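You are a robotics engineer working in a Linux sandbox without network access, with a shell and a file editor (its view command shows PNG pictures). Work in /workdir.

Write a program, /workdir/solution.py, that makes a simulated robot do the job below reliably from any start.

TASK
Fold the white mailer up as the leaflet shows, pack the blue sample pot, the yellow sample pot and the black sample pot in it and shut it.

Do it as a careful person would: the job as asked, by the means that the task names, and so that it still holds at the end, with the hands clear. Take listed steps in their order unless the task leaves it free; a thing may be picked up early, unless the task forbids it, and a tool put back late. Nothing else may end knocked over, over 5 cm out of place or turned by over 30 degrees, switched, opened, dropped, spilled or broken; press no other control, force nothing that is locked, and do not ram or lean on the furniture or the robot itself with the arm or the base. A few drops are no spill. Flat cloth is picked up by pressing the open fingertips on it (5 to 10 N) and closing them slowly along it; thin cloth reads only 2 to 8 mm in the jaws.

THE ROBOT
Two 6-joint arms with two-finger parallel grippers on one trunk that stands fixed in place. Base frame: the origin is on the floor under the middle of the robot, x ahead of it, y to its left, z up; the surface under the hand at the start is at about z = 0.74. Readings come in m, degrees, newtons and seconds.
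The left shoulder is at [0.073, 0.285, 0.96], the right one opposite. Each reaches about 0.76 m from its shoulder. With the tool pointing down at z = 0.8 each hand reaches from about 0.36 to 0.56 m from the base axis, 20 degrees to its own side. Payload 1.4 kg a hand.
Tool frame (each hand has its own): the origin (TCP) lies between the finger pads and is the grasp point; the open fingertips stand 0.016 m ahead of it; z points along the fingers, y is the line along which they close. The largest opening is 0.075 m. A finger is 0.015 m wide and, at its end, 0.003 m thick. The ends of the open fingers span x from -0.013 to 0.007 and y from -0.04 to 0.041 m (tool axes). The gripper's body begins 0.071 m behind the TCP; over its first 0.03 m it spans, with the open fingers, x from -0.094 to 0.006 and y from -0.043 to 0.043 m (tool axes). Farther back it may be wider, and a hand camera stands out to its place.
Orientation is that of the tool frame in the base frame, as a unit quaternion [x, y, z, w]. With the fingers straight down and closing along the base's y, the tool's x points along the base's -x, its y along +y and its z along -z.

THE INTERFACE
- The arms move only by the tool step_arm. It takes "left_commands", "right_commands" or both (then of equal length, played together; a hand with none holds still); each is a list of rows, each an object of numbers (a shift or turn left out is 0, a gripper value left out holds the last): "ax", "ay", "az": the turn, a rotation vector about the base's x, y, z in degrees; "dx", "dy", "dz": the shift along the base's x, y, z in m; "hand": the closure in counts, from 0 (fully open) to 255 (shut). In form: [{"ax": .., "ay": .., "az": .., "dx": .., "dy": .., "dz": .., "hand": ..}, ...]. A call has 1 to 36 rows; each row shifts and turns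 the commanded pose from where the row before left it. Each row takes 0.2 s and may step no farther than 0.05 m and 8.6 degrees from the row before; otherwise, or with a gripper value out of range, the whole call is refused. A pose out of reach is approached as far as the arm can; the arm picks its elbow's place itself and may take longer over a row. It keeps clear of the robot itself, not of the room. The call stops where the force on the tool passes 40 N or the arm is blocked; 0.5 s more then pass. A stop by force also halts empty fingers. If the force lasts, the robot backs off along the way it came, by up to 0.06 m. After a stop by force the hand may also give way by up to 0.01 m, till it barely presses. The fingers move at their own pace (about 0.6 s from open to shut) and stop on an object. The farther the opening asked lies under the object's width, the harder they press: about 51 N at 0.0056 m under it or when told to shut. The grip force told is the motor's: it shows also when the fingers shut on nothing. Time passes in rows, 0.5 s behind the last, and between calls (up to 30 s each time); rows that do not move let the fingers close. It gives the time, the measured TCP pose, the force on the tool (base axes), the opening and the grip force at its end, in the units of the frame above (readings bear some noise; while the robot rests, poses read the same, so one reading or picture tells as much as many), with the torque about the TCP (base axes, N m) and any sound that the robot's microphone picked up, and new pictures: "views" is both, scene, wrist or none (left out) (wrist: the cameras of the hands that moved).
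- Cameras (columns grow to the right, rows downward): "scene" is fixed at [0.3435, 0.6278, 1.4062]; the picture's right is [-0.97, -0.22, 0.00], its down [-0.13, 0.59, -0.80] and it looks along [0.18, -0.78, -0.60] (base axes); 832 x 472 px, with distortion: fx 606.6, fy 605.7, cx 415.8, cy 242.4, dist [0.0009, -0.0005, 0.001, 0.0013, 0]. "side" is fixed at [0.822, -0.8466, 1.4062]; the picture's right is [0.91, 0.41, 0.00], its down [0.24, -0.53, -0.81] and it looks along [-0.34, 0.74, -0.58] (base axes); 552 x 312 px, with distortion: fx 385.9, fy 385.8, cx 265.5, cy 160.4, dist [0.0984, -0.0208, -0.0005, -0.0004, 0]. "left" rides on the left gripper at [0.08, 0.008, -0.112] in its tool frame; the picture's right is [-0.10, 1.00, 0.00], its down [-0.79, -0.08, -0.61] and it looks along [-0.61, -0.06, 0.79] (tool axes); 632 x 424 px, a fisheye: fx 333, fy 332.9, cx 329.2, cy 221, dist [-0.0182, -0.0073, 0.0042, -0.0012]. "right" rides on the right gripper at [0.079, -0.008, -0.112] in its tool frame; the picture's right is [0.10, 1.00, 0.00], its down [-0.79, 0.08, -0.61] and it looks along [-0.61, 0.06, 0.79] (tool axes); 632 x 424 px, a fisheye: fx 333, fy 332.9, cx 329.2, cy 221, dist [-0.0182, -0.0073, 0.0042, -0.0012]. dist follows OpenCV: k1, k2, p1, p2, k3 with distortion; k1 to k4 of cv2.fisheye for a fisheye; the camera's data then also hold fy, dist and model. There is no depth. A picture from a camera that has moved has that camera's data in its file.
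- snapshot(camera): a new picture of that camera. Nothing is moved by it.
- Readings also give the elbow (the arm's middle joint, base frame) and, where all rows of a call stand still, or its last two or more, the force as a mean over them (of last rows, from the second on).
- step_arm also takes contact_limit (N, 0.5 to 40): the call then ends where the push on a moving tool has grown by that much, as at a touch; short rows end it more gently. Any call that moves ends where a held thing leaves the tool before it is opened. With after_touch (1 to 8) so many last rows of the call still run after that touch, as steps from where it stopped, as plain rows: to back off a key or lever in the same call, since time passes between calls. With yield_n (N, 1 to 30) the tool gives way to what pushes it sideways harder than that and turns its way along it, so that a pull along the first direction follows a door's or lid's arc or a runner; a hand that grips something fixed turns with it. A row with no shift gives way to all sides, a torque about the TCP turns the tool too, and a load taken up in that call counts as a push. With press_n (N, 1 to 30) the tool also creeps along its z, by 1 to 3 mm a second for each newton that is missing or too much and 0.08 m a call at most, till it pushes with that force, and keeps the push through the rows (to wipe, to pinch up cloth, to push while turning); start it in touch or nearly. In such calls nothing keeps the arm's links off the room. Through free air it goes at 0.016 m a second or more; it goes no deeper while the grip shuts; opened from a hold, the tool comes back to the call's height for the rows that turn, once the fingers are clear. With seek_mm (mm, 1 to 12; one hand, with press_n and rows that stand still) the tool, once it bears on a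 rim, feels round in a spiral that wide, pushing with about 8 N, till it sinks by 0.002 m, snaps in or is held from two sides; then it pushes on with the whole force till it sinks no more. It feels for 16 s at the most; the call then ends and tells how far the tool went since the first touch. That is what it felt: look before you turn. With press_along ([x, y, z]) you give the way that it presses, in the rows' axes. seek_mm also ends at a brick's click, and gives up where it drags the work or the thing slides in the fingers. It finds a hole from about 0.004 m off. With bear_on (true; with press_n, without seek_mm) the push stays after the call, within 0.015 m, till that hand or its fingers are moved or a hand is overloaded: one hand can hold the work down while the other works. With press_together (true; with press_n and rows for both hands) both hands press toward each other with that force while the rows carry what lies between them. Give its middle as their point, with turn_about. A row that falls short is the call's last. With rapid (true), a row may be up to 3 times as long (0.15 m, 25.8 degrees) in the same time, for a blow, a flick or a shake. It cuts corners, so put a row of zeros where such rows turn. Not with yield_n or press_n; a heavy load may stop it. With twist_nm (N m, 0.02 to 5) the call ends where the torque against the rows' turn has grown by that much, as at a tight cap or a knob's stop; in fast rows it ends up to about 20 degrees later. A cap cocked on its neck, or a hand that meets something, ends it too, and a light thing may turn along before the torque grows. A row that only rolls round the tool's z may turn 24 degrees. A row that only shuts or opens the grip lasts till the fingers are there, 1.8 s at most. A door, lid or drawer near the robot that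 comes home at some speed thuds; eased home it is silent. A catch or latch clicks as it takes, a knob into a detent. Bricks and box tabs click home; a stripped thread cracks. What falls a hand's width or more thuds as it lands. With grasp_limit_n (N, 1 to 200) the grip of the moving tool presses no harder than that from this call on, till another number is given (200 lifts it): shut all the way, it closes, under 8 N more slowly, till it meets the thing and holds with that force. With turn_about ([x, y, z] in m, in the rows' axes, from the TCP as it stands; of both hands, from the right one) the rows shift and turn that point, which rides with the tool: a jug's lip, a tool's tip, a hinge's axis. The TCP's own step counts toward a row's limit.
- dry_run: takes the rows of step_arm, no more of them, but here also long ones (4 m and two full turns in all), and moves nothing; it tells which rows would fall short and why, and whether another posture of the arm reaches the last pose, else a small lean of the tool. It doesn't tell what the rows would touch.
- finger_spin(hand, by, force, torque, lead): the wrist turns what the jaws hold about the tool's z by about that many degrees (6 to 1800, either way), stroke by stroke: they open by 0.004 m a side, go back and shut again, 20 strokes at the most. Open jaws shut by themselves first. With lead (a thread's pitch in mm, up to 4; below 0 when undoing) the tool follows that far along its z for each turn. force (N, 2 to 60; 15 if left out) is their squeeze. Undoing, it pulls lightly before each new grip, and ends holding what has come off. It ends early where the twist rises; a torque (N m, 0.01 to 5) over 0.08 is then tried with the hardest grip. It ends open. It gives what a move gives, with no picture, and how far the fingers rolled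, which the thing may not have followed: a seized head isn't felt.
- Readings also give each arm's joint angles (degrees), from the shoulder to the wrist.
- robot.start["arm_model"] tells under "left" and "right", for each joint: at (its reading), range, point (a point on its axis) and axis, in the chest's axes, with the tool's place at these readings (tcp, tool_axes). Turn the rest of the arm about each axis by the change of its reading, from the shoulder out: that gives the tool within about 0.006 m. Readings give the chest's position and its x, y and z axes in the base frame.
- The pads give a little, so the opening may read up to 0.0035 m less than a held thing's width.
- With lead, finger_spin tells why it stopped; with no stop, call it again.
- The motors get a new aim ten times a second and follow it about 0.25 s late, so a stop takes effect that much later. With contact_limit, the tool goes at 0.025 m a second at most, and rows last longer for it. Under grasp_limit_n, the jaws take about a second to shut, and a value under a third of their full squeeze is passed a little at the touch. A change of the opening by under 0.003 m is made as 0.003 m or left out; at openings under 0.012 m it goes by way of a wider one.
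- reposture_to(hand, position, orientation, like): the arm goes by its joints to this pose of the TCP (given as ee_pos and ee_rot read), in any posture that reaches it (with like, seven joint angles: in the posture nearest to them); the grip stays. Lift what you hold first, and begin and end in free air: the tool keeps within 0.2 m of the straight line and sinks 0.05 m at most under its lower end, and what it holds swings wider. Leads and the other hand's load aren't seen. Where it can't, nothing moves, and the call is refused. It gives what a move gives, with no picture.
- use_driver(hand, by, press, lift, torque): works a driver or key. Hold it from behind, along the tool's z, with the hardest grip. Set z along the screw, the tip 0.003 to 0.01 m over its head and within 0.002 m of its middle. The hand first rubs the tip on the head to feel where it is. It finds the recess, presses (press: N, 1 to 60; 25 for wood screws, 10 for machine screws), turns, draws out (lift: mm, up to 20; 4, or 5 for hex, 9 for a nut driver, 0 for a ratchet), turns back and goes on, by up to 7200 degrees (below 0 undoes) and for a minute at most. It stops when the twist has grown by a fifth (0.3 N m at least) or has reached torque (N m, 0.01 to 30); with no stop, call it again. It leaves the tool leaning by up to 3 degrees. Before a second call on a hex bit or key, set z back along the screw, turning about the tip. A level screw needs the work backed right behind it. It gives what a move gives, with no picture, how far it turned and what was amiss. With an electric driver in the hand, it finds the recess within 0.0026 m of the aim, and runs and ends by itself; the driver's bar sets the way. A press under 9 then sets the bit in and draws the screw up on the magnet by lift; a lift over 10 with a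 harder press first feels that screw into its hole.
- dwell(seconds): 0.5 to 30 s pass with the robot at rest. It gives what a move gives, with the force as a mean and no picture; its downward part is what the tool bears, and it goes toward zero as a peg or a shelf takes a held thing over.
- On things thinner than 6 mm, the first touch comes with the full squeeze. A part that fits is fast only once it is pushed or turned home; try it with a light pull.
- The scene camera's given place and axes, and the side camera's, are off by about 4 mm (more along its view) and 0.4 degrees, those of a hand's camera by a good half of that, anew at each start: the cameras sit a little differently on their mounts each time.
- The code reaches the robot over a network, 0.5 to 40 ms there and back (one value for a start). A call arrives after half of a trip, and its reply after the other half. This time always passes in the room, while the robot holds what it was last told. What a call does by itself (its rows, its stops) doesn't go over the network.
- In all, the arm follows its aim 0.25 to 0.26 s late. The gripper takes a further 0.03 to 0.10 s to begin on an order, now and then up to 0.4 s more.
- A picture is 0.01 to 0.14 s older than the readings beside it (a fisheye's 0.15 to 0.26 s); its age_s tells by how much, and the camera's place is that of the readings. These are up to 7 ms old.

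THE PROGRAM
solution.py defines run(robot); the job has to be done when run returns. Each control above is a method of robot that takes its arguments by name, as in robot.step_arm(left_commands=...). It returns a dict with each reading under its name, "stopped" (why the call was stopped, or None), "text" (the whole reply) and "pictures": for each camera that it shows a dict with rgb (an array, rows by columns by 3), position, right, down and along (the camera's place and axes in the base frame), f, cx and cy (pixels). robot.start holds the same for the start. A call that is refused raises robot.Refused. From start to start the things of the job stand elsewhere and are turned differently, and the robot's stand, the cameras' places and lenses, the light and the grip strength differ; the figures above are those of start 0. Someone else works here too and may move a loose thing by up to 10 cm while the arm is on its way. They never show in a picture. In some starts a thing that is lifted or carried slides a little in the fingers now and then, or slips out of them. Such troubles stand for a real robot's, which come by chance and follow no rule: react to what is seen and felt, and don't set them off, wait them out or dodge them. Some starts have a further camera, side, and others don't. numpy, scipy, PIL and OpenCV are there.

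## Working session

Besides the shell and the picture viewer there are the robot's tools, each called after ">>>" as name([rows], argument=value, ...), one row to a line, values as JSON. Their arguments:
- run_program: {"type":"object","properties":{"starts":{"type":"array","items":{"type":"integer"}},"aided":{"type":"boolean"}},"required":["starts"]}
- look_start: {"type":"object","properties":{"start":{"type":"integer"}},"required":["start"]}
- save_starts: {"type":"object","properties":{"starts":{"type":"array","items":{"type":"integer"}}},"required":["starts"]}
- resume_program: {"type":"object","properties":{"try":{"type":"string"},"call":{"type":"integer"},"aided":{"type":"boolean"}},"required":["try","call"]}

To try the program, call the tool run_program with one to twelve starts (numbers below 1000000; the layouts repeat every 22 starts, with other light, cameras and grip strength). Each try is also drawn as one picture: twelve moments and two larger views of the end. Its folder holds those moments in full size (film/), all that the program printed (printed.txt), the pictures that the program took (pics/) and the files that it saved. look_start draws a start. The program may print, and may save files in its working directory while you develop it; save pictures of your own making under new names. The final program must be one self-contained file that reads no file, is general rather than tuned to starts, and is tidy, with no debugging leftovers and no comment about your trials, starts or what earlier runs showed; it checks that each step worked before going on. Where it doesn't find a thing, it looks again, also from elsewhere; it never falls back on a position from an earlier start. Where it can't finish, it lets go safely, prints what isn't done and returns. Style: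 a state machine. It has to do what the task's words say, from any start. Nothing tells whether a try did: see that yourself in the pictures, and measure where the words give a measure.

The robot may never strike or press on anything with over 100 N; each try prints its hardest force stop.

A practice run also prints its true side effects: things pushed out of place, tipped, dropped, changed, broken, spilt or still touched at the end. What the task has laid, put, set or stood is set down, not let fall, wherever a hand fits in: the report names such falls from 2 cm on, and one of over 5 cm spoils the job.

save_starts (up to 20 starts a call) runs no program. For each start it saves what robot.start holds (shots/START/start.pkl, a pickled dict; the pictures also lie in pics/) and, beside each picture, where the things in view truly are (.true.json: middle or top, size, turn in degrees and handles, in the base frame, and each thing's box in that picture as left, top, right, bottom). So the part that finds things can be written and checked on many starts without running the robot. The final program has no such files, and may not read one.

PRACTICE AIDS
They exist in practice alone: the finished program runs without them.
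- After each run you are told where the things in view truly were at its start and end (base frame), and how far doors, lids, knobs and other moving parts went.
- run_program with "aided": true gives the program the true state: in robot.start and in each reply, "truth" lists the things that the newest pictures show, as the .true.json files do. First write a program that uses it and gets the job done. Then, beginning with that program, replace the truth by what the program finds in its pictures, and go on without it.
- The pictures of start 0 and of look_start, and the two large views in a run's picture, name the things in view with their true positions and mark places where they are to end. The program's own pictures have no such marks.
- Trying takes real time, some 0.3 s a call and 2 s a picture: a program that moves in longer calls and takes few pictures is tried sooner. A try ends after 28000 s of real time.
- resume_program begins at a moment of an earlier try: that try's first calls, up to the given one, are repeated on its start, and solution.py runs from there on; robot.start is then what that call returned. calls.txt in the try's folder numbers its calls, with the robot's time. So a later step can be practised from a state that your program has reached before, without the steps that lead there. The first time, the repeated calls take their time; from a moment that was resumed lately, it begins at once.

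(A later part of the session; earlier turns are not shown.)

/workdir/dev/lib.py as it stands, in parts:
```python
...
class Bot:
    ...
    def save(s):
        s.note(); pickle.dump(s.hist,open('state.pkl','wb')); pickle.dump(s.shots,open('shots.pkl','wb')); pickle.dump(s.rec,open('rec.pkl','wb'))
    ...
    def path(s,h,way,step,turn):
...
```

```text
truly, at the start (base frame, m): white mailer middle [0.452, 0.123, 0.741], turned -71.0 degrees; blue sample pot middle [0.558, 0.372, 0.752], turned -11.0 degrees; white mailer inside top [0.456, 0.125, 0.743], turned -71.0 degrees; yellow sample pot middle [0.564, -0.135, 0.752], turned 113.0 degrees; black sample pot middle [0.472, -0.194, 0.752], turned -176.0 degrees; white mailer left front ear middle [0.326, 0.203, 0.741], turned to -0.0 degrees (shut 90.0, open 0.0); white mailer left wall top middle [0.399, 0.274, 0.741], turned to 0.0 degrees (shut 90.0, open 0.0); white mailer left outer wall middle [0.41, 0.241, 0.741], turned to 0.0 degrees (shut 90.0, open 0.0); white mailer left inner wall middle [0.387, 0.306, 0.741], turned to 0.0 degrees (shut 90.0, open 0.0); white mailer right front ear middle [0.405, -0.018, 0.741], turned to -0.0 degrees (shut 90.0, open 0.0); white mailer front wall middle [0.365, 0.092, 0.741], turned to 0.0 degrees (shut 90.0, open 0.0); white mailer left back ear middle [0.499, 0.264, 0.741], turned to 0.0 degrees (shut 90.0, open 0.0); white mailer right outer wall middle [0.494, 0.005, 0.741], turned to 0.0 degrees (shut 90.0, open 0.0); white mailer back wall middle [0.54, 0.154, 0.741], turned to -0.0 degrees (shut 90.0, open 0.0); white mailer right wall top middle [0.505, -0.028, 0.741], turned to 0.0 degrees (shut 90.0, open 0.0); white mailer right inner wall middle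 [0.517, -0.06, 0.741], turned to 0.0 degrees (shut 90.0, open 0.0)
truly, at the end (base frame, m): white mailer middle [0.451, 0.039, 0.741], turned -81.0 degrees; blue sample pot middle [0.465, 0.072, 0.755], turned -9.0 degrees; white mailer inside top [0.455, 0.04, 0.743], turned -81.0 degrees; yellow sample pot middle [0.473, 0.012, 0.755], turned 102.0 degrees; black sample pot middle [0.425, 0.031, 0.755], turned 178.0 degrees; white mailer left wall top middle [0.437, 0.128, 0.805], turned to 80.3 degrees (shut 90.0, open 0.0); white mailer left front ear middle [0.403, 0.122, 0.772], turned to 89.5 degrees (shut 90.0, open 0.0); white mailer left outer wall middle [0.437, 0.131, 0.773], turned to 89.6 degrees (shut 90.0, open 0.0); white mailer left inner wall middle [0.438, 0.124, 0.775], turned to 98.9 degrees (shut 90.0, open 0.0); white mailer left lid wing middle [0.44, 0.115, 0.779], turned to 103.2 degrees (shut 90.0, open 0.0); white mailer left back ear middle [0.47, 0.133, 0.771], turned to 89.6 degrees (shut 90.0, open 0.0); white mailer lid middle [0.452, 0.039, 0.802], turned to 91.1 degrees (shut 90.0, open 0.0); white mailer front wall middle [0.39, 0.029, 0.773], turned to 89.2 degrees (shut 90.0, open 0.0); white mailer right front ear middle [0.432, -0.055, 0.772], turned to 89.5 degrees (shut 90.0, open 0.0); white mailer tuck flap middle [0.393, 0.03, 0.772], turned to 88.5 degrees (shut 90.0, open 0.0); white mailer right wall top middle [0.466, -0.05, 0.805], turned to 81.8 degrees (shut 90.0, open 0.0)
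truly, parts that move: white mailer left front ear turns from 90 (shut) to 0 (open) degrees: -0 at the start, -27.8 to 151.7 on the way, 89.5 at the end; white mailer left wall top turns from 90 (shut) to 0 (open) degrees: 0 at the start, 0 to 98.2 on the way, 80.3 at the end; white mailer left outer wall turns from 90 (shut) to 0 (open) degrees: 0 at the start, 0 to 90.4 on the way, 89.6 at the end; white mailer left inner wall turns from 90 (shut) to 0 (open) degrees: 0 at the start, 0 to 110 on the way, 98.9 at the end; white mailer right front ear turns from 90 (shut) to 0 (open) degrees: -0 at the start, -27.8 to 148.2 on the way, 89.5 at the end; white mailer front wall turns from 90 (shut) to 0 (open) degrees: 0 at the start, 0 to 148.2 on the way, 89.2 at the end; white mailer left back ear turns from 90 (shut) to 0 (open) degrees: 0 at the start, 0 to 153.3 on the way, 89.6 at the end; white mailer right outer wall turns from 90 (shut) to 0 (open) degrees: 0 at the start, 0 to 90.4 on the way, 89.6 at the end
The mailer is folded, packed and shut.

start 178: the program ran to its end; ended at 916 s after 511 calls; force stops 1, the hardest at 40 N; side effects: none; picture: runs/123_start178/film.png
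truly, at the start (base frame, m): white mailer middle [0.322, 0.065, 0.741], turned -87.0 degrees; blue sample pot middle [0.557, 0.288, 0.752], turned 170.0 degrees; white mailer inside top [0.326, 0.065, 0.743], turned -87.0 degrees; yellow sample pot middle [0.468, -0.166, 0.752], turned -47.0 degrees; black sample pot middle [0.586, -0.104, 0.752], turned 18.0 degrees; white mailer left wall top middle [0.313, 0.224, 0.741], turned to 0.0 degrees (shut 90.0, open 0.0); white mailer left outer wall middle [0.315, 0.189, 0.741], turned to 0.0 degrees (shut 90.0, open 0.0); white mailer left inner wall middle [0.311, 0.258, 0.741], turned to 0.0 degrees (shut 90.0, open 0.0); white mailer left back ear middle [0.407, 0.187, 0.741], turned to 0.0 degrees (shut 90.0, open 0.0); white mailer left front ear middle [0.224, 0.177, 0.741], turned to -0.0 degrees (shut 90.0, open 0.0); white mailer back wall middle [0.415, 0.07, 0.741], turned to -0.0 degrees (shut 90.0, open 0.0); white mailer left lid wing middle [0.501, 0.18, 0.741], turned to 0.0 degrees (shut 90.0, open 0.0); white mailer front wall middle [0.23, 0.059, 0.741], turned to 0.0 degrees (shut 90.0, open 0.0); white mailer lid middle [0.506, 0.075, 0.741], turned to -0.0 degrees (shut 90.0, open 0.0); white mailer right outer wall middle [0.329, -0.06, 0.741], turned to 0.0 degrees (shut 90.0, open 0.0); white mailer right back ear middle [0.42, -0.047, 0.741], turned to 0.0 degrees (shut 90.0, open 0.0)
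truly, at the end (base frame, m): white mailer middle [0.457, 0.057, 0.741], turned -84.0 degrees; blue sample pot middle [0.47, 0.088, 0.755], turned -180.0 degrees; white mailer inside top [0.461, 0.057, 0.743], turned -84.0 degrees; black sample pot middle [0.43, 0.053, 0.755], turned 0.0 degrees; white mailer left wall top middle [0.448, 0.147, 0.805], turned to 80.0 degrees (shut 90.0, open 0.0); white mailer left front ear middle [0.414, 0.143, 0.772], turned to 89.5 degrees (shut 90.0, open 0.0); white mailer left outer wall middle [0.448, 0.15, 0.773], turned to 89.6 degrees (shut 90.0, open 0.0); white mailer left inner wall middle [0.449, 0.143, 0.775], turned to 99.3 degrees (shut 90.0, open 0.0); white mailer left lid wing middle [0.45, 0.133, 0.779], turned to 103.2 degrees (shut 90.0, open 0.0); white mailer left back ear middle [0.482, 0.15, 0.771], turned to 89.6 degrees (shut 90.0, open 0.0); white mailer front wall middle [0.396, 0.051, 0.773], turned to 89.2 degrees (shut 90.0, open 0.0); white mailer tuck flap middle [0.399, 0.051, 0.772], turned to 88.6 degrees (shut 90.0, open 0.0); white mailer lid middle [0.458, 0.057, 0.802], turned to 91.0 degrees (shut 90.0, open 0.0); white mailer right front ear middle [0.432, -0.036, 0.772], turned to 89.5 degrees (shut 90.0, open 0.0); white mailer right wall top middle [0.467, -0.033, 0.805], turned to 80.3 degrees (shut 90.0, open 0.0); white mailer right outer wall middle [0.467, -0.036, 0.773], turned to 89.6 degrees (shut 90.0, open 0.0)
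truly, parts that move: white mailer left wall top turns from 90 (shut) to 0 (open) degrees: 0 at the start, -0.1 to 98.3 on the way, 80 at the end; white mailer left outer wall turns from 90 (shut) to 0 (open) degrees: 0 at the start, 0 to 90.4 on the way, 89.6 at the end; white mailer left inner wall turns from 90 (shut) to 0 (open) degrees: 0 at the start, 0 to 109.7 on the way, 99.3 at the end; white mailer left back ear turns from 90 (shut) to 0 (open) degrees: 0 at the start, 0 to 154 on the way, 89.6 at the end; white mailer left front ear turns from 90 (shut) to 0 (open) degrees: -0 at the start, -23.3 to 151.1 on the way, 89.5 at the end; white mailer back wall turns from 90 (shut) to 0 (open) degrees: -0 at the start, -0.2 to 91.2 on the way, 91.2 at the end; white mailer left lid wing turns from 90 (shut) to 0 (open) degrees: 0 at the start, -0.2 to 172 on the way, 103.2 at the end; white mailer front wall turns from 90 (shut) to 0 (open) degrees: 0 at the start, 0 to 146.4 on the way, 89.2 at the end
clear_pots: the black pot is not in the jaws
fold_back_ear: stopped in row 2 (right hand): the force on the tool passed its limit at 40 N (the readings are from after the stop); the commanded pose is now the measured one
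The mailer is folded, packed and shut.

start 179: the program ran to its end; ended at 851 s after 465 calls; force stops 0; side effects: none; picture: runs/123_start179/film.png
truly, at the start (base frame, m): white mailer middle [0.448, -0.006, 0.741], turned -110.0 degrees; blue sample pot middle [0.449, 0.297, 0.752], turned 18.0 degrees; white mailer inside top [0.452, -0.007, 0.743], turned -110.0 degrees; yellow sample pot middle [0.303, -0.274, 0.752], turned -103.0 degrees; black sample pot middle [0.512, -0.209, 0.752], turned 41.0 degrees; white mailer left front ear middle [0.403, 0.136, 0.741], turned to -0.0 degrees (shut 90.0, open 0.0); white mailer front wall middle [0.361, 0.026, 0.741], turned to 0.0 degrees (shut 90.0, open 0.0); white mailer right front ear middle [0.322, -0.085, 0.741], turned to -0.0 degrees (shut 90.0, open 0.0); white mailer right wall top middle [0.393, -0.156, 0.741], turned to 0.0 degrees (shut 90.0, open 0.0); white mailer right inner wall middle [0.381, -0.188, 0.741], turned to 0.0 degrees (shut 90.0, open 0.0); white mailer right outer wall middle [0.405, -0.123, 0.741], turned to 0.0 degrees (shut 90.0, open 0.0); white mailer left outer wall middle [0.491, 0.111, 0.741], turned to 0.0 degrees (shut 90.0, open 0.0); white mailer left wall top middle [0.503, 0.144, 0.741], turned to 0.0 degrees (shut 90.0, open 0.0); white mailer left inner wall middle [0.515, 0.176, 0.741], turned to 0.0 degrees (shut 90.0, open 0.0); white mailer right back ear middle [0.494, -0.148, 0.741], turned to 0.0 degrees (shut 90.0, open 0.0); white mailer left back ear middle [0.575, 0.073, 0.741], turned to 0.0 degrees (shut 90.0, open 0.0)
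truly, at the end (base frame, m): white mailer middle [0.439, 0.041, 0.741], turned -80.0 degrees; blue sample pot middle [0.449, 0.075, 0.755], turned 31.0 degrees; white mailer inside top [0.443, 0.042, 0.743], turned -80.0 degrees; yellow sample pot middle [0.46, 0.014, 0.755], turned -102.0 degrees; black sample pot middle [0.412, 0.034, 0.755], turned 39.0 degrees; white mailer left wall top middle [0.423, 0.13, 0.805], turned to 80.1 degrees (shut 90.0, open 0.0); white mailer left front ear middle [0.389, 0.124, 0.772], turned to 89.5 degrees (shut 90.0, open 0.0); white mailer left outer wall middle [0.423, 0.134, 0.773], turned to 89.6 degrees (shut 90.0, open 0.0); white mailer left inner wall middle [0.424, 0.127, 0.775], turned to 99.2 degrees (shut 90.0, open 0.0); white mailer left lid wing middle [0.426, 0.117, 0.779], turned to 103.1 degrees (shut 90.0, open 0.0); white mailer left back ear middle [0.456, 0.136, 0.771], turned to 89.6 degrees (shut 90.0, open 0.0); white mailer lid middle [0.439, 0.041, 0.802], turned to 91.0 degrees (shut 90.0, open 0.0); white mailer front wall middle [0.378, 0.031, 0.773], turned to 89.2 degrees (shut 90.0, open 0.0); white mailer tuck flap middle [0.381, 0.031, 0.772], turned to 88.6 degrees (shut 90.0, open 0.0); white mailer right front ear middle [0.421, -0.053, 0.772], turned to 89.5 degrees (shut 90.0, open 0.0); white mailer right wall top middle [0.455, -0.047, 0.805], turned to 82.0 degrees (shut 90.0, open 0.0)
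truly, parts that move: white mailer left front ear turns from 90 (shut) to 0 (open) degrees: -0 at the start, -23.3 to 150.7 on the way, 89.5 at the end; white mailer front wall turns from 90 (shut) to 0 (open) degrees: 0 at the start, 0 to 146.4 on the way, 89.2 at the end; white mailer right front ear turns from 90 (shut) to 0 (open) degrees: -0 at the start, -23.3 to 152 on the way, 89.5 at the end; white mailer right wall top turns from 90 (shut) to 0 (open) degrees: 0 at the start, 0 to 98 on the way, 82 at the end; white mailer right inner wall turns from 90 (shut) to 0 (open) degrees: 0 at the start, -0.1 to 110.7 on the way, 97.3 at the end; white mailer right outer wall turns from 90 (shut) to 0 (open) degrees: 0 at the start, -0.1 to 90.4 on the way, 89.6 at the end; white mailer left outer wall turns from 90 (shut) to 0 (open) degrees: 0 at the start, 0 to 90.4 on the way, 89.6 at the end; white mailer left wall top turns from 90 (shut) to 0 (open) degrees: 0 at the start, 0 to 97.9 on the way, 80.1 at the end
The mailer is folded, packed and shut.

start 180: the program ran to its end; ended at 851 s after 467 calls; force stops 0; side effects: none; picture: runs/123_start180/film.png
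truly, at the start (base frame, m): white mailer middle [0.427, -0.021, 0.741], turned -105.0 degrees; blue sample pot middle [0.575, 0.373, 0.752], turned 164.0 degrees; white mailer inside top [0.431, -0.022, 0.743], turned -105.0 degrees; yellow sample pot middle [0.455, -0.353, 0.752], turned 140.0 degrees; black sample pot middle [0.515, -0.263, 0.752], turned 137.0 degrees; white mailer right wall top middle [0.386, -0.176, 0.741], turned to 0.0 degrees (shut 90.0, open 0.0); white mailer right inner wall middle [0.377, -0.209, 0.741], turned to 0.0 degrees (shut 90.0, open 0.0); white mailer right outer wall middle [0.395, -0.142, 0.741], turned to 0.0 degrees (shut 90.0, open 0.0); white mailer left front ear middle [0.369, 0.116, 0.741], turned to -0.0 degrees (shut 90.0, open 0.0); white mailer front wall middle [0.338, 0.003, 0.741], turned to 0.0 degrees (shut 90.0, open 0.0); white mailer right front ear middle [0.308, -0.111, 0.741], turned to -0.0 degrees (shut 90.0, open 0.0); white mailer right back ear middle [0.486, -0.158, 0.741], turned to 0.0 degrees (shut 90.0, open 0.0); white mailer left outer wall middle [0.459, 0.1, 0.741], turned to 0.0 degrees (shut 90.0, open 0.0); white mailer left wall top middle [0.468, 0.133, 0.741], turned to 0.0 degrees (shut 90.0, open 0.0); white mailer left inner wall middle [0.477, 0.166, 0.741], turned to 0.0 degrees (shut 90.0, open 0.0); white mailer back wall middle [0.517, -0.045, 0.741], turned to -0.0 degrees (shut 90.0, open 0.0)
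truly, at the end (base frame, m): white mailer middle [0.464, 0.058, 0.741], turned -81.0 degrees; blue sample pot middle [0.474, 0.091, 0.755], turned 167.0 degrees; white mailer inside top [0.468, 0.059, 0.743], turned -81.0 degrees; yellow sample pot middle [0.484, 0.034, 0.755], turned 155.0 degrees; black sample pot middle [0.437, 0.053, 0.755], turned 150.0 degrees; white mailer left wall top middle [0.449, 0.147, 0.805], turned to 81.6 degrees (shut 90.0, open 0.0); white mailer left front ear middle [0.415, 0.141, 0.772], turned to 89.5 degrees (shut 90.0, open 0.0); white mailer left outer wall middle [0.449, 0.15, 0.773], turned to 89.6 degrees (shut 90.0, open 0.0); white mailer left inner wall middle [0.45, 0.143, 0.774], turned to 97.7 degrees (shut 90.0, open 0.0); white mailer left lid wing middle [0.452, 0.134, 0.779], turned to 103.2 degrees (shut 90.0, open 0.0); white mailer left back ear middle [0.482, 0.152, 0.771], turned to 89.6 degrees (shut 90.0, open 0.0); white mailer lid middle [0.464, 0.058, 0.802], turned to 91.0 degrees (shut 90.0, open 0.0); white mailer front wall middle [0.403, 0.048, 0.773], turned to 89.2 degrees (shut 90.0, open 0.0); white mailer tuck flap middle [0.406, 0.048, 0.772], turned to 88.5 degrees (shut 90.0, open 0.0); white mailer right front ear middle [0.445, -0.037, 0.772], turned to 89.5 degrees (shut 90.0, open 0.0); white mailer right wall top middle [0.479, -0.031, 0.805], turned to 83.0 degrees (shut 90.0, open 0.0)
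truly, parts that move: white mailer right wall top turns from 90 (shut) to 0 (open) degrees: 0 at the start, -0.1 to 98.2 on the way, 83 at the end; white mailer right inner wall turns from 90 (shut) to 0 (open) degrees: 0 at the start, -0.1 to 110.3 on the way, 96.3 at the end; white mailer right outer wall turns from 90 (shut) to 0 (open) degrees: 0 at the start, -0.4 to 90.4 on the way, 89.6 at the end; white mailer left front ear turns from 90 (shut) to 0 (open) degrees: -0 at the start, -18.5 to 149.6 on the way, 89.5 at the end; white mailer front wall turns from 90 (shut) to 0 (open) degrees: 0 at the start, 0 to 144.6 on the way, 89.2 at the end; white mailer right front ear turns from 90 (shut) to 0 (open) degrees: -0 at the start, -18.5 to 149.2 on the way, 89.5 at the end; white mailer right back ear turns from 90 (shut) to 0 (open) degrees: 0 at the start, 0 to 153.4 on the way, 89.6 at the end; white mailer left outer wall turns from 90 (shut) to 0 (open) degrees: 0 at the start, 0 to 90.4 on the way, 89.6 at the end
pack_pots: the pot slipped out
The mailer is folded, packed and shut.

start 181: the program ran to its end; ended at 880 s after 491 calls; force stops 0; side effects: none; picture: runs/123_start181/film.png
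truly, at the start (base frame, m): white mailer middle [0.441, 0.146, 0.741], turned 99.0 degrees; blue sample pot middle [0.616, 0.36, 0.752], turned 132.0 degrees; white mailer inside top [0.437, 0.145, 0.743], turned 99.0 degrees; yellow sample pot middle [0.573, -0.091, 0.752], turned -118.0 degrees; black sample pot middle [0.513, -0.16, 0.752], turned 1.0 degrees; white mailer right back ear middle [0.332, 0.247, 0.741], turned to 0.0 degrees (shut 90.0, open 0.0); white mailer right outer wall middle [0.422, 0.269, 0.741], turned to 0.0 degrees (shut 90.0, open 0.0); white mailer right wall top middle [0.416, 0.303, 0.741], turned to 0.0 degrees (shut 90.0, open 0.0); white mailer right inner wall middle [0.411, 0.337, 0.741], turned to 0.0 degrees (shut 90.0, open 0.0); white mailer right lid wing middle [0.242, 0.221, 0.741], turned to 0.0 degrees (shut 90.0, open 0.0); white mailer back wall middle [0.349, 0.131, 0.741], turned to -0.0 degrees (shut 90.0, open 0.0); white mailer right front ear middle [0.513, 0.276, 0.741], turned to -0.0 degrees (shut 90.0, open 0.0); white mailer lid middle [0.259, 0.117, 0.741], turned to -0.0 degrees (shut 90.0, open 0.0); white mailer front wall middle [0.533, 0.16, 0.741], turned to 0.0 degrees (shut 90.0, open 0.0); white mailer left back ear middle [0.369, 0.015, 0.741], turned to 0.0 degrees (shut 90.0, open 0.0); white mailer tuck flap middle [0.173, 0.103, 0.741], turned to -0.0 degrees (shut 90.0, open 0.0)
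truly, at the end (base frame, m): white mailer middle [0.454, 0.06, 0.741], turned -81.0 degrees; blue sample pot middle [0.471, 0.09, 0.755], turned 138.0 degrees; black sample pot middle [0.429, 0.056, 0.755], turned -5.0 degrees; white mailer left wall top middle [0.439, 0.149, 0.805], turned to 81.1 degrees (shut 90.0, open 0.0); white mailer left front ear middle [0.405, 0.144, 0.772], turned to 89.5 degrees (shut 90.0, open 0.0); white mailer left outer wall middle [0.439, 0.153, 0.773], turned to 89.6 degrees (shut 90.0, open 0.0); white mailer left inner wall middle [0.44, 0.146, 0.775], turned to 98.2 degrees (shut 90.0, open 0.0); white mailer left lid wing middle [0.442, 0.136, 0.779], turned to 103.2 degrees (shut 90.0, open 0.0); white mailer left back ear middle [0.472, 0.155, 0.771], turned to 89.6 degrees (shut 90.0, open 0.0); white mailer lid middle [0.454, 0.06, 0.802], turned to 91.0 degrees (shut 90.0, open 0.0); white mailer front wall middle [0.393, 0.05, 0.773], turned to 89.2 degrees (shut 90.0, open 0.0); white mailer tuck flap middle [0.396, 0.051, 0.772], turned to 88.6 degrees (shut 90.0, open 0.0); white mailer right front ear middle [0.435, -0.034, 0.772], turned to 89.5 degrees (shut 90.0, open 0.0); white mailer right wall top middle [0.469, -0.029, 0.805], turned to 81.6 degrees (shut 90.0, open 0.0); white mailer right outer wall middle [0.469, -0.032, 0.773], turned to 89.6 degrees (shut 90.0, open 0.0); white mailer right inner wall middle [0.468, -0.025, 0.774], turned to 97.7 degrees (shut 90.0, open 0.0)
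truly, parts that move: white mailer right back ear turns from 90 (shut) to 0 (open) degrees: 0 at the start, 0 to 153.4 on the way, 89.6 at the end; white mailer right outer wall turns from 90 (shut) to 0 (open) degrees: 0 at the start, 0 to 90.4 on the way, 89.6 at the end; white mailer right wall top turns from 90 (shut) to 0 (open) degrees: 0 at the start, 0 to 98.2 on the way, 81.6 at the end; white mailer right inner wall turns from 90 (shut) to 0 (open) degrees: 0 at the start, 0 to 110.5 on the way, 97.7 at the end; white mailer right lid wing turns from 90 (shut) to 0 (open) degrees: 0 at the start, 0 to 172 on the way, 103.3 at the end; white mailer back wall turns from 90 (shut) to 0 (open) degrees: -0 at the start, -0.3 to 91.2 on the way, 91.2 at the end; white mailer right front ear turns from 90 (shut) to 0 (open) degrees: -0 at the start, -27.8 to 150.2 on the way, 89.5 at the end; white mailer lid turns from 90 (shut) to 0 (open) degrees: -0 at the start, -2.2 to 91 on the way, 91 at the end
The mailer is folded, packed and shut.

start 182: the program ran to its end; ended at 862 s after 468 calls; force stops 0; side effects: none; picture: runs/123_start182/film.png
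truly, at the start (base frame, m): white mailer middle [0.449, -0.068, 0.741], turned -14.0 degrees; blue sample pot middle [0.325, 0.289, 0.752], turned 78.0 degrees; white mailer inside top [0.45, -0.064, 0.743], turned -14.0 degrees; yellow sample pot middle [0.414, -0.277, 0.752], turned 77.0 degrees; black sample pot middle [0.347, -0.359, 0.752], turned -148.0 degrees; white mailer left inner wall middle [0.261, -0.02, 0.741], turned to 0.0 degrees (shut 90.0, open 0.0); white mailer left wall top middle [0.294, -0.029, 0.741], turned to 0.0 degrees (shut 90.0, open 0.0); white mailer left back ear middle [0.358, 0.05, 0.741], turned to 0.0 degrees (shut 90.0, open 0.0); white mailer left outer wall middle [0.328, -0.037, 0.741], turned to 0.0 degrees (shut 90.0, open 0.0); white mailer left front ear middle [0.313, -0.128, 0.741], turned to -0.0 degrees (shut 90.0, open 0.0); white mailer front wall middle [0.427, -0.158, 0.741], turned to 0.0 degrees (shut 90.0, open 0.0); white mailer left lid wing middle [0.392, 0.138, 0.741], turned to 0.0 degrees (shut 90.0, open 0.0); white mailer back wall middle [0.472, 0.023, 0.741], turned to -0.0 degrees (shut 90.0, open 0.0); white mailer right front ear middle [0.541, -0.185, 0.741], turned to -0.0 degrees (shut 90.0, open 0.0); white mailer lid middle [0.494, 0.111, 0.741], turned to -0.0 degrees (shut 90.0, open 0.0); white mailer right outer wall middle [0.57, -0.098, 0.741], turned to 0.0 degrees (shut 90.0, open 0.0)
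truly, at the end (base frame, m): white mailer middle [0.461, 0.042, 0.741], turned -81.0 degrees; blue sample pot middle [0.478, 0.074, 0.755], turned 90.0 degrees; white mailer inside top [0.465, 0.043, 0.743], turned -81.0 degrees; yellow sample pot middle [0.492, 0.02, 0.755], turned 83.0 degrees; black sample pot middle [0.437, 0.039, 0.755], turned -123.0 degrees; white mailer left wall top middle [0.447, 0.131, 0.805], turned to 79.7 degrees (shut 90.0, open 0.0); white mailer left front ear middle [0.413, 0.126, 0.772], turned to 89.6 degrees (shut 90.0, open 0.0); white mailer left outer wall middle [0.446, 0.135, 0.773], turned to 89.6 degrees (shut 90.0, open 0.0); white mailer left inner wall middle [0.447, 0.128, 0.775], turned to 99.5 degrees (shut 90.0, open 0.0); white mailer left lid wing middle [0.449, 0.118, 0.779], turned to 103.3 degrees (shut 90.0, open 0.0); white mailer left back ear middle [0.48, 0.137, 0.771], turned to 89.6 degrees (shut 90.0, open 0.0); white mailer lid middle [0.462, 0.042, 0.802], turned to 91.0 degrees (shut 90.0, open 0.0); white mailer front wall middle [0.4, 0.032, 0.773], turned to 89.2 degrees (shut 90.0, open 0.0); white mailer tuck flap middle [0.403, 0.033, 0.772], turned to 88.6 degrees (shut 90.0, open 0.0); white mailer right front ear middle [0.442, -0.052, 0.772], turned to 89.5 degrees (shut 90.0, open 0.0); white mailer right wall top middle [0.476, -0.047, 0.805], turned to 80.0 degrees (shut 90.0, open 0.0)
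truly, parts that move: white mailer left inner wall turns from 90 (shut) to 0 (open) degrees: 0 at the start, 0 to 110.4 on the way, 99.5 at the end; white mailer left wall top turns from 90 (shut) to 0 (open) degrees: 0 at the start, -0.1 to 98.3 on the way, 79.7 at the end; white mailer left back ear turns from 90 (shut) to 0 (open) degrees: 0 at the start, 0 to 153.8 on the way, 89.6 at the end; white mailer left outer wall turns from 90 (shut) to 0 (open) degrees: 0 at the start, 0 to 90.4 on the way, 89.6 at the end; white mailer left front ear turns from 90 (shut) to 0 (open) degrees: -0 at the start, -27.1 to 150 on the way, 89.6 at the end; white mailer front wall turns from 90 (shut) to 0 (open) degrees: 0 at the start, 0 to 147.7 on the way, 89.2 at the end; white mailer left lid wing turns from 90 (shut) to 0 (open) degrees: 0 at the start, 0 to 172 on the way, 103.3 at the end; white mailer back wall turns from 90 (shut) to 0 (open) degrees: -0 at the start, -0.2 to 91.2 on the way, 91.2 at the end
The mailer is folded, packed and shut.

start 183: the program ran to its end; ended at 864 s after 461 calls; force stops 0; side effects: none; picture: runs/123_start183/film.png
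truly, at the start (base frame, m): white mailer middle [0.431, 0.142, 0.741], turned -103.0 degrees; blue sample pot middle [0.529, 0.452, 0.752], turned 55.0 degrees; white mailer inside top [0.435, 0.141, 0.743], turned -103.0 degrees; yellow sample pot middle [0.501, -0.094, 0.752], turned 172.0 degrees; black sample pot middle [0.678, -0.238, 0.752], turned -1.0 degrees; white mailer left front ear middle [0.369, 0.277, 0.741], turned to -0.0 degrees (shut 90.0, open 0.0); white mailer front wall middle [0.341, 0.163, 0.741], turned to 0.0 degrees (shut 90.0, open 0.0); white mailer left outer wall middle [0.46, 0.263, 0.741], turned to 0.0 degrees (shut 90.0, open 0.0); white mailer left wall top middle [0.468, 0.297, 0.741], turned to 0.0 degrees (shut 90.0, open 0.0); white mailer right front ear middle [0.315, 0.049, 0.741], turned to -0.0 degrees (shut 90.0, open 0.0); white mailer left inner wall middle [0.476, 0.331, 0.741], turned to 0.0 degrees (shut 90.0, open 0.0); white mailer right outer wall middle [0.402, 0.02, 0.741], turned to 0.0 degrees (shut 90.0, open 0.0); white mailer left back ear middle [0.547, 0.235, 0.741], turned to 0.0 degrees (shut 90.0, open 0.0); white mailer back wall middle [0.522, 0.12, 0.741], turned to -0.0 degrees (shut 90.0, open 0.0); white mailer right wall top middle [0.394, -0.014, 0.741], turned to 0.0 degrees (shut 90.0, open 0.0); white mailer right inner wall middle [0.386, -0.047, 0.741], turned to 0.0 degrees (shut 90.0, open 0.0)
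truly, at the end (base frame, m): white mailer middle [0.451, 0.056, 0.741], turned -80.0 degrees; blue sample pot middle [0.467, 0.088, 0.755], turned 48.0 degrees; white mailer inside top [0.455, 0.057, 0.743], turned -80.0 degrees; yellow sample pot middle [0.471, 0.029, 0.755], turned 158.0 degrees; black sample pot middle [0.425, 0.049, 0.755], turned 4.0 degrees; white mailer left wall top middle [0.435, 0.145, 0.805], turned to 80.2 degrees (shut 90.0, open 0.0); white mailer left front ear middle [0.402, 0.139, 0.772], turned to 89.5 degrees (shut 90.0, open 0.0); white mailer left outer wall middle [0.435, 0.148, 0.773], turned to 89.6 degrees (shut 90.0, open 0.0); white mailer left inner wall middle [0.436, 0.141, 0.775], turned to 99.1 degrees (shut 90.0, open 0.0); white mailer left lid wing middle [0.438, 0.132, 0.779], turned to 103.2 degrees (shut 90.0, open 0.0); white mailer left back ear middle [0.468, 0.151, 0.771], turned to 89.6 degrees (shut 90.0, open 0.0); white mailer lid middle [0.451, 0.056, 0.802], turned to 91.1 degrees (shut 90.0, open 0.0); white mailer front wall middle [0.39, 0.046, 0.773], turned to 89.2 degrees (shut 90.0, open 0.0); white mailer tuck flap middle [0.393, 0.046, 0.772], turned to 88.5 degrees (shut 90.0, open 0.0); white mailer right front ear middle [0.432, -0.039, 0.772], turned to 89.5 degrees (shut 90.0, open 0.0); white mailer right wall top middle [0.466, -0.033, 0.805], turned to 80.3 degrees (shut 90.0, open 0.0)
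truly, parts that move: white mailer left front ear turns from 90 (shut) to 0 (open) degrees: -0 at the start, -23.8 to 151.5 on the way, 89.5 at the end; white mailer front wall turns from 90 (shut) to 0 (open) degrees: 0 at the start, 0 to 146.6 on the way, 89.2 at the end; white mailer left outer wall turns from 90 (shut) to 0 (open) degrees: 0 at the start, 0 to 90.4 on the way, 89.6 at the end; white mailer left wall top turns from 90 (shut) to 0 (open) degrees: 0 at the start, 0 to 98.2 on the way, 80.2 at the end; white mailer right front ear turns from 90 (shut) to 0 (open) degrees: -0 at the start, -23.8 to 149.3 on the way, 89.5 at the end; white mailer left inner wall turns from 90 (shut) to 0 (open) degrees: 0 at the start, 0 to 108.9 on the way, 99.1 at the end; white mailer right outer wall turns from 90 (shut) to 0 (open) degrees: 0 at the start, 0 to 90.4 on the way, 89.6 at the end; white mailer left back ear turns from 90 (shut) to 0 (open) degrees: 0 at the start, 0 to 153.7 on the way, 89.6 at the end
The mailer is folded, packed and shut.
```

```bash
cd /workdir && cat > /tmp/ends.py <<'E'
import sys, glob, os
from PIL import Image, ImageDraw
run=sys.argv[1]
ds=sorted(glob.glob(f'runs/{run}_start*'))
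W,H=300,260
im=Image.new('RGB',(W*6,H*4))
d=ImageDraw.Draw(im)
for i,p in enumerate(ds):
    fs=sorted(glob.glob(f'{p}/pics/*_left.png')+glob.glob(f'{p}/pics/*_right.png'), key=lambda f:int(os.path.basename(f).split('_')[0]))[-2:]
    for j,f in enumerate(fs):
        x,y=((i%3)*2+j)*W,(i//3)*H
        im.paste(Image.open(f).convert('RGB').crop((160,0,490,286)).resize((W,H)),(x,y))
        d.text((x+3,y+3),f'{p.split("start")[1]} {os.path.basename(f)}',fill=(255,255,0))
im.save(f'/tmp/ends{run}.png')
E
python3 /tmp/ends.py 122
```

```text
(no output)
```

View /tmp/ends122.png

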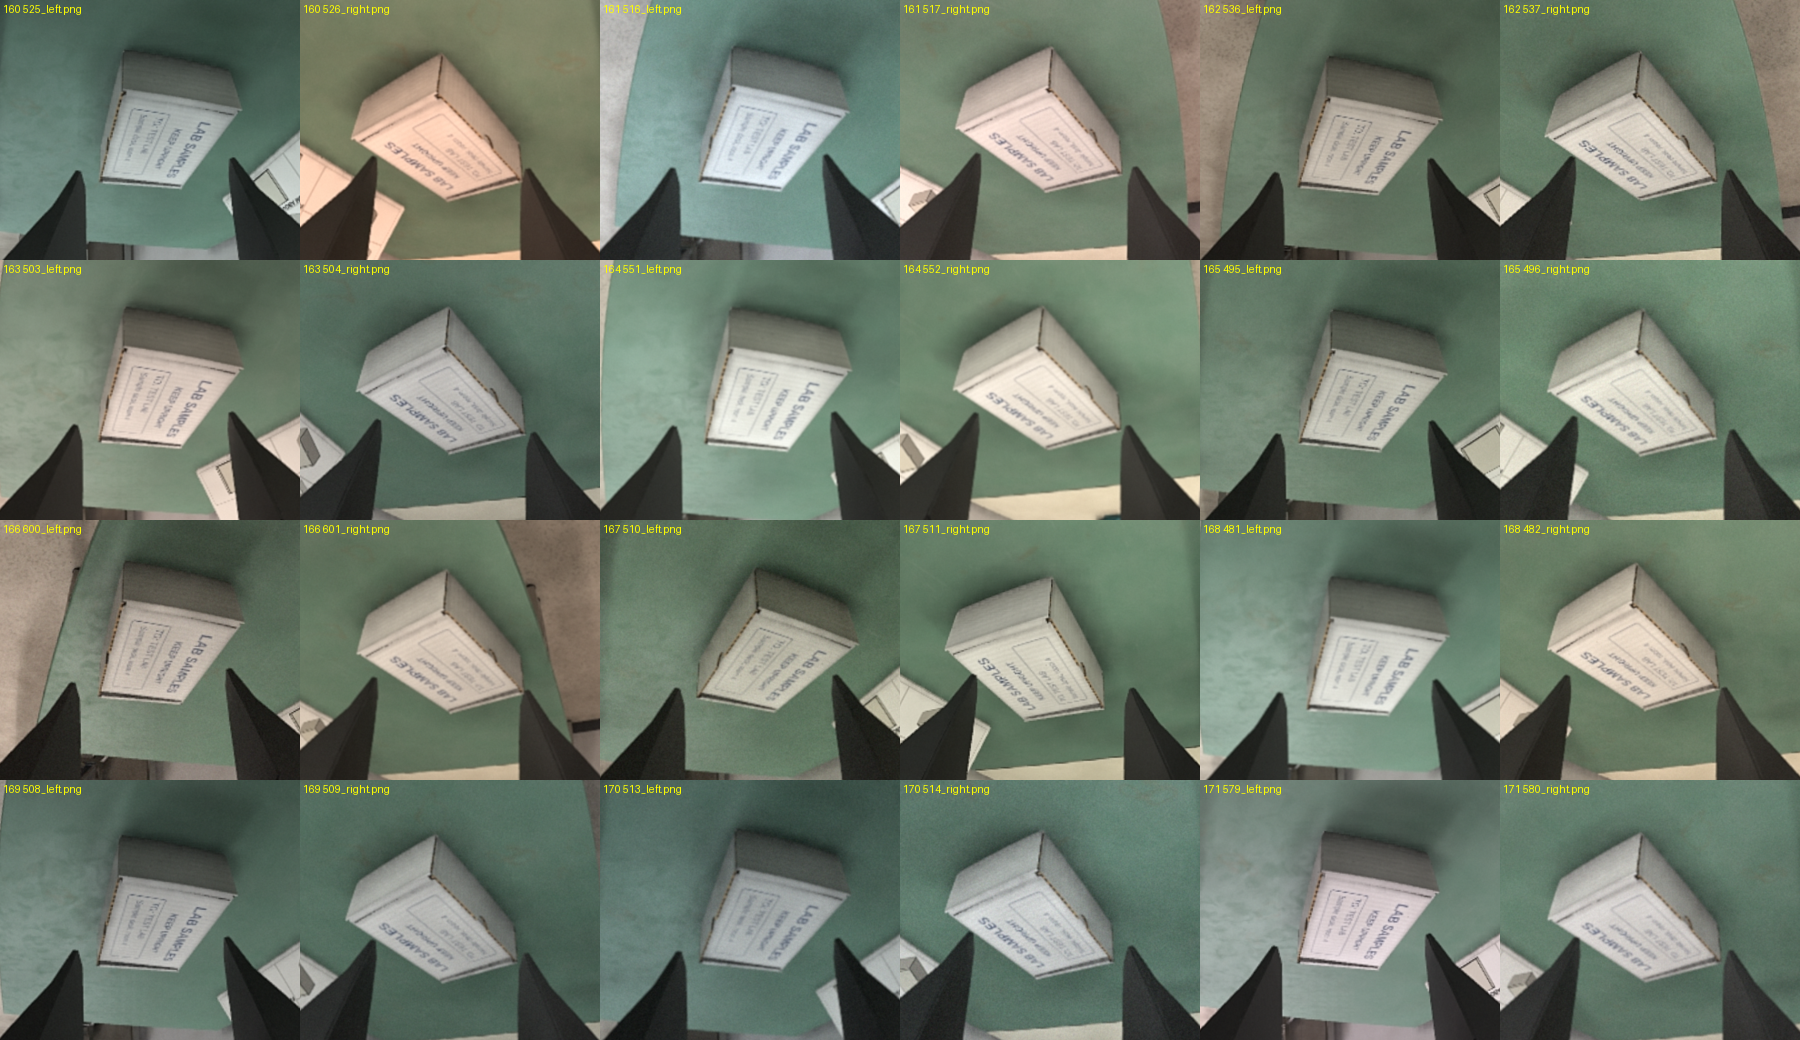

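```bash
cd /workdir && ls runs/123_start176/pics | grep png | tail -60 | tr '\n' ' ' && sed -n '395,470p' runs/123_start176/calls.txt | cut -c1-200
```

```text
456_right.png 457_scene.png 459_left.png 460_right.png 461_scene.png 464_right.png 479_left.png 480_right.png 482_left.png 483_right.png 484_scene.png 486_left.png 487_right.png 488_scene.png 491_right.png 506_left.png 507_right.png 509_left.png 510_right.png 511_scene.png 513_left.png 514_right.png 515_scene.png 518_right.png 533_left.png 534_right.png 536_left.png 537_right.png 538_scene.png 540_left.png 541_right.png 542_scene.png 545_right.png 560_left.png 561_right.png 563_left.png 564_right.png 565_scene.png 567_left.png 568_right.png 569_scene.png 572_right.png 587_left.png 588_right.png 590_left.png 591_right.png 592_scene.png 594_left.png 595_right.png 596_scene.png 599_right.png 614_left.png 615_right.png 617_left.png 618_right.png 619_scene.png 621_left.png 622_right.png 623_scene.png 626_right.png 395 679.4 s reposture_to
396 682.8 s step_arm
397 684.1 s step_arm
398 684.8 s step_arm
399 685.7 s step_arm
400 686.5 s reposture_to
401 687.8 s step_arm
402 688.5 s step_arm
403 690.3 s step_arm
404 691.0 s reposture_to
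405 693.4 s step_arm
406 693.4 s snapshot
407 693.4 s snapshot
408 697.5 s step_arm
409 697.5 s snapshot
410 697.6 s snapshot
411 697.6 s snapshot
412 699.9 s step_arm
413 699.9 s snapshot
414 700.0 s snapshot
415 700.0 s snapshot
416 701.9 s step_arm
417 704.6 s step_arm
418 704.6 s snapshot
419 705.7 s step_arm
420 706.5 s reposture_to
421 707.2 s step_arm
422 707.9 s reposture_to
423 711.5 s step_arm
424 712.8 s step_arm
425 713.5 s step_arm
426 714.4 s step_arm
427 715.2 s reposture_to
428 716.5 s step_arm
429 717.2 s step_arm
430 719.0 s step_arm
431 719.7 s reposture_to
432 722.1 s step_arm
433 722.1 s snapshot
434 722.2 s snapshot
435 726.3 s step_arm
436 726.3 s snapshot
437 726.4 s snapshot
438 726.4 s snapshot
439 728.7 s step_arm
440 728.7 s snapshot
441 728.8 s snapshot
442 728.8 s snapshot
443 730.9 s step_arm
444 733.7 s step_arm
445 733.7 s snapshot
446 734.7 s step_arm
447 735.4 s reposture_to
448 736.2 s step_arm
449 736.9 s reposture_to
450 740.6 s step_arm
451 741.9 s step_arm
452 742.6 s step_arm
453 743.6 s step_arm
454 744.3 s reposture_to
455 745.6 s step_arm
456 746.4 s step_arm
457 748.1 s step_arm
458 748.8 s reposture_to
459 751.2 s step_arm
460 751.2 s snapshot
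461 751.3 s snapshot
462 755.5 s step_arm
463 755.5 s snapshot
464 755.6 s snapshot
465 755.7 s snapshot
466 757.9 s step_arm
467 757.9 s snapshot
468 758.0 s snapshot
469 758.1 s snapshot
470 759.9 s step_arm
```

```bash
cd /workdir && grep -n "def \|^class " src/p4_job.py | tr '\n' ';' | cut -c1-6000; echo; grep -n "def \|^class " src/p2_vision.py src/p3_robot.py | cut -d: -f2- | tr '\n' ';' | cut -c1-6000
```

```text
3:class Cut:;10:    def __init__(self, box, origin, outward, heading, pitch=0):;14:    def lever(self, finger, gap):;17:    def way(self, point, lean, finger=0, gap=0, jaws=None, push=None, pitch=None):;23:    def locate(self, pose, finger=0, gap=0):;27:def on_flap(angle, radius):;32:def on_inner_wall(outer, top, inner, radius, below):;43:def lowered(box, angle):;48:def under(lid):;53:def tipped(mailer, angle):;59:def astride_lid(lid, hand, x, y, gap, jaws=None, push=None, up=68, pitch=72):;68:def nearer_hand(point):;72:def azimuth(hand, point):;76:def stretch(points):;81:def span(pitch):;117:class Job:;121:    def __init__(self, robot):;131:    def run(self):;145:    def box(self):;149:    def lid(self):;152:    def angle(self, hinge):;155:    def lies_at(self, goal, shift, turn):;159:    def expect(self, angles=None, pose=None):;162:    def park(self, *hands):;167:    def overlook(self, x, y, heading, pitch):;173:    def viewpoint(self, hand, place, higher=0):;179:    def fit(self, pictures, mailer, doubts):;194:    def look(self, doubts=None, still=(), tilts=()):;228:    def find_packed(self):;240:    def find_pots(self):;265:    def release(self, hand, back=75):;272:    def let_go(self):;292:    def grip_card(self, hand, what, squeeze=FULL, layers=1):;296:    def easing(self, hand, target):;301:    def bearing(self, hand, place, least):;316:    def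 pick(self, hand, colour, least):;320:        def grasp(height, back=0, steeper=0, opening=None, step=None):;343:    def carry(self, hand, *ways):;349:    def footing(self, path):;370:    def slide(self, spots, path):;372:        def touch(hand, k, height=0, push=None):;377:        def miss(hand, k):;395:    def prise(self, hand, cut, length, angle):;417:    def bend(self, hand, cut, length, angle, to, rest, pitch, hold):;450:    def crease(self, hinge, hand, place, length, to, enough, pitch, hold):;469:    def at_front_wall(self, box, hand, height, opening=None, push=None, step=None):;473:    def hold_front_wall(self, hand):;480:    def hold_side_wall(self, hand):;482:        def at(back=0, opening=None, push=None, step=None):;491:    def drag_down(self, hand):;512:    def held_lid(self, hand):;515:    def grip_lid(self, hand):;522:    def bend_wing(self, hand):;527:        def at(angle, radius=32, opening=None, step=None):;537:    def pinch_wings(self, lid, *hands):;539:        def sweep(*stages, **options):;552:    def swing_lid(self, box, angle):;561:    def leave_lid(self, hand, x=42.5, gap=26):;570:    def workplace(self, y, x=380):;573:    def sweep(self):;581:    def out_of_the_way(self, points, colour, margin=0):;592:    def survey(self):;607:    def calibrate(self):;634:    def clear_pots(self):;653:            def over(height, step=None):;663:    def turn_blank(self):;676:    def raise_front_wall(self):;682:    def face_mailer(self):;693:        def at(pose, height=0, opening=None, step=None):;705:    def fold_back_ear(self):;711:    def fold_front_ear(self):;719:        def at(angle, height=34, opening=None, behind=0):;736:    def crease_side_flap(self):;748:        def push(outer, top, inner, lean, force=0, radius=32):;752:        def wall(height, push=None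, step=None):;772:    def shift_mailer(self):;787:    def raise_back_wall(self):;796:        def ear(hand, angle, pitch, opening=None, back=0, press=0, splay=0, step=None):;801:        def take(hand, angle, pitch):;830:    def roll_side(self):;843:        def push(outer, top, inner, lean, gap=0, force=0):;872:    def latch_side(self):;892:    def pack_pots(self):;904:        def at(height, y=y, back=0, step=None):;920:    def bring_home(self):;925:        def at(pose, height=40, opening=None, step=None):;937:    def take_lid(self):;956:    def fold_wings(self):;968:    def check_wings(self):;987:    def tuck_in(self):;994:        def on_tuck_flap(lid, angle, off=3, radius=34):;998:        def stage(shut, angle, pitch, force=0, off=3, radius=34):;1006:        def advance(*stages):;1032:    def shut_lid(self):;1036:        def on_lid(shut, off=0, press=0, step=None):;1054:    def check(self):;1068:def run(robot):;

3:class Picture:;6:    def __init__(self, data, pose, pivot, spread, obstacles):;21:    def gripper_mask(brightness):;28:    def project(self, points):;44:    def read(self, layer, pixels):;50:    def unblocked(self, points):;61:    def profiles(self, mailer, below, reach):;81:        def fall(values):;92:    def measure(self, mailer, reach):;101:    def evidence(self, mailer, below='base', reach=1.5):;107:def support(pictures, mailer, below='base'):;113:def refine(pictures, mailer, loose, slack, reaches):;157:def scan(pictures, mailer, hinge, low, high):;159:    def score(candidate):;166:def search(pictures, mailer, shift, turn, pitch):;185:def grid(x0, x1, y0, y1, pitch, height=0.0):;190:def from_above(picture, points):;197:def ring_mean(layer, inner, outer, pitch):;204:def pot_scores(picture, points, pitch, colour):;220:def find_pot(pictures, colour, points,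 pitch, allowed=True):;231:class Table:;236:    def __init__(self, pictures, mailer, known):;260:    def value(self, layer, points):;9:class Setback(Exception):;13:def way(frame, point, axes, jaws=None, push=None, step=None, lever=TIP):;20:def jaws(opening):;28:def between(start, end, step, turn):;36:def remaining(ways, first):;47:def leaning_out(target, hand):;53:class Arm:;59:    def __init__(self, start, hand):;70:    def forget(self):;74:    def links(self, q):;86:    def solve(self, pose, q=None):;99:    def effects(self, q, lag=np.zeros(6), camera=False):;108:        def shifts(axes):;111:        def turns(centre, axes):;120:    def true(self, reading, q, lag=np.zeros(6)):;123:    def command_for(self, pose, q):;129:    def spared(self, pose, q):;140:    def loaded(self, target, q):;148:    def learn(self, effects, correction, remaining):;156:class Bot:;162:    def __init__(self, robot):;170:    def reading(self, hand):;174:    def joints(self, hand):;177:    def width(self, hand):;180:    def lag(self, hand):;186:    def pose(self, hand):;189:    def aim(self, hand):;193:    def elbow(self, hand, target):;200:    def rows(self, hand, ways, step, turn):;213:    def send(self, rows, squeeze):;228:    def anchor(self, hand):;241:    def check_in(self, hands):;247:    def play(self, rows, squeeze):;268:    def both(self, ways, step=30, turn=7.5, squeeze=None):;292:    def move(self, hand, *ways, **options):;295:    def grip(self, hand, squeeze):;300:    def make_up(self, hand, target):;307:    def relax(self, hand):;311:    def wait(self, seconds):;314:    def spheres(self, hand):;323:    def camera_effects(self, hand):;326:    def picture(self, camera):;
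```

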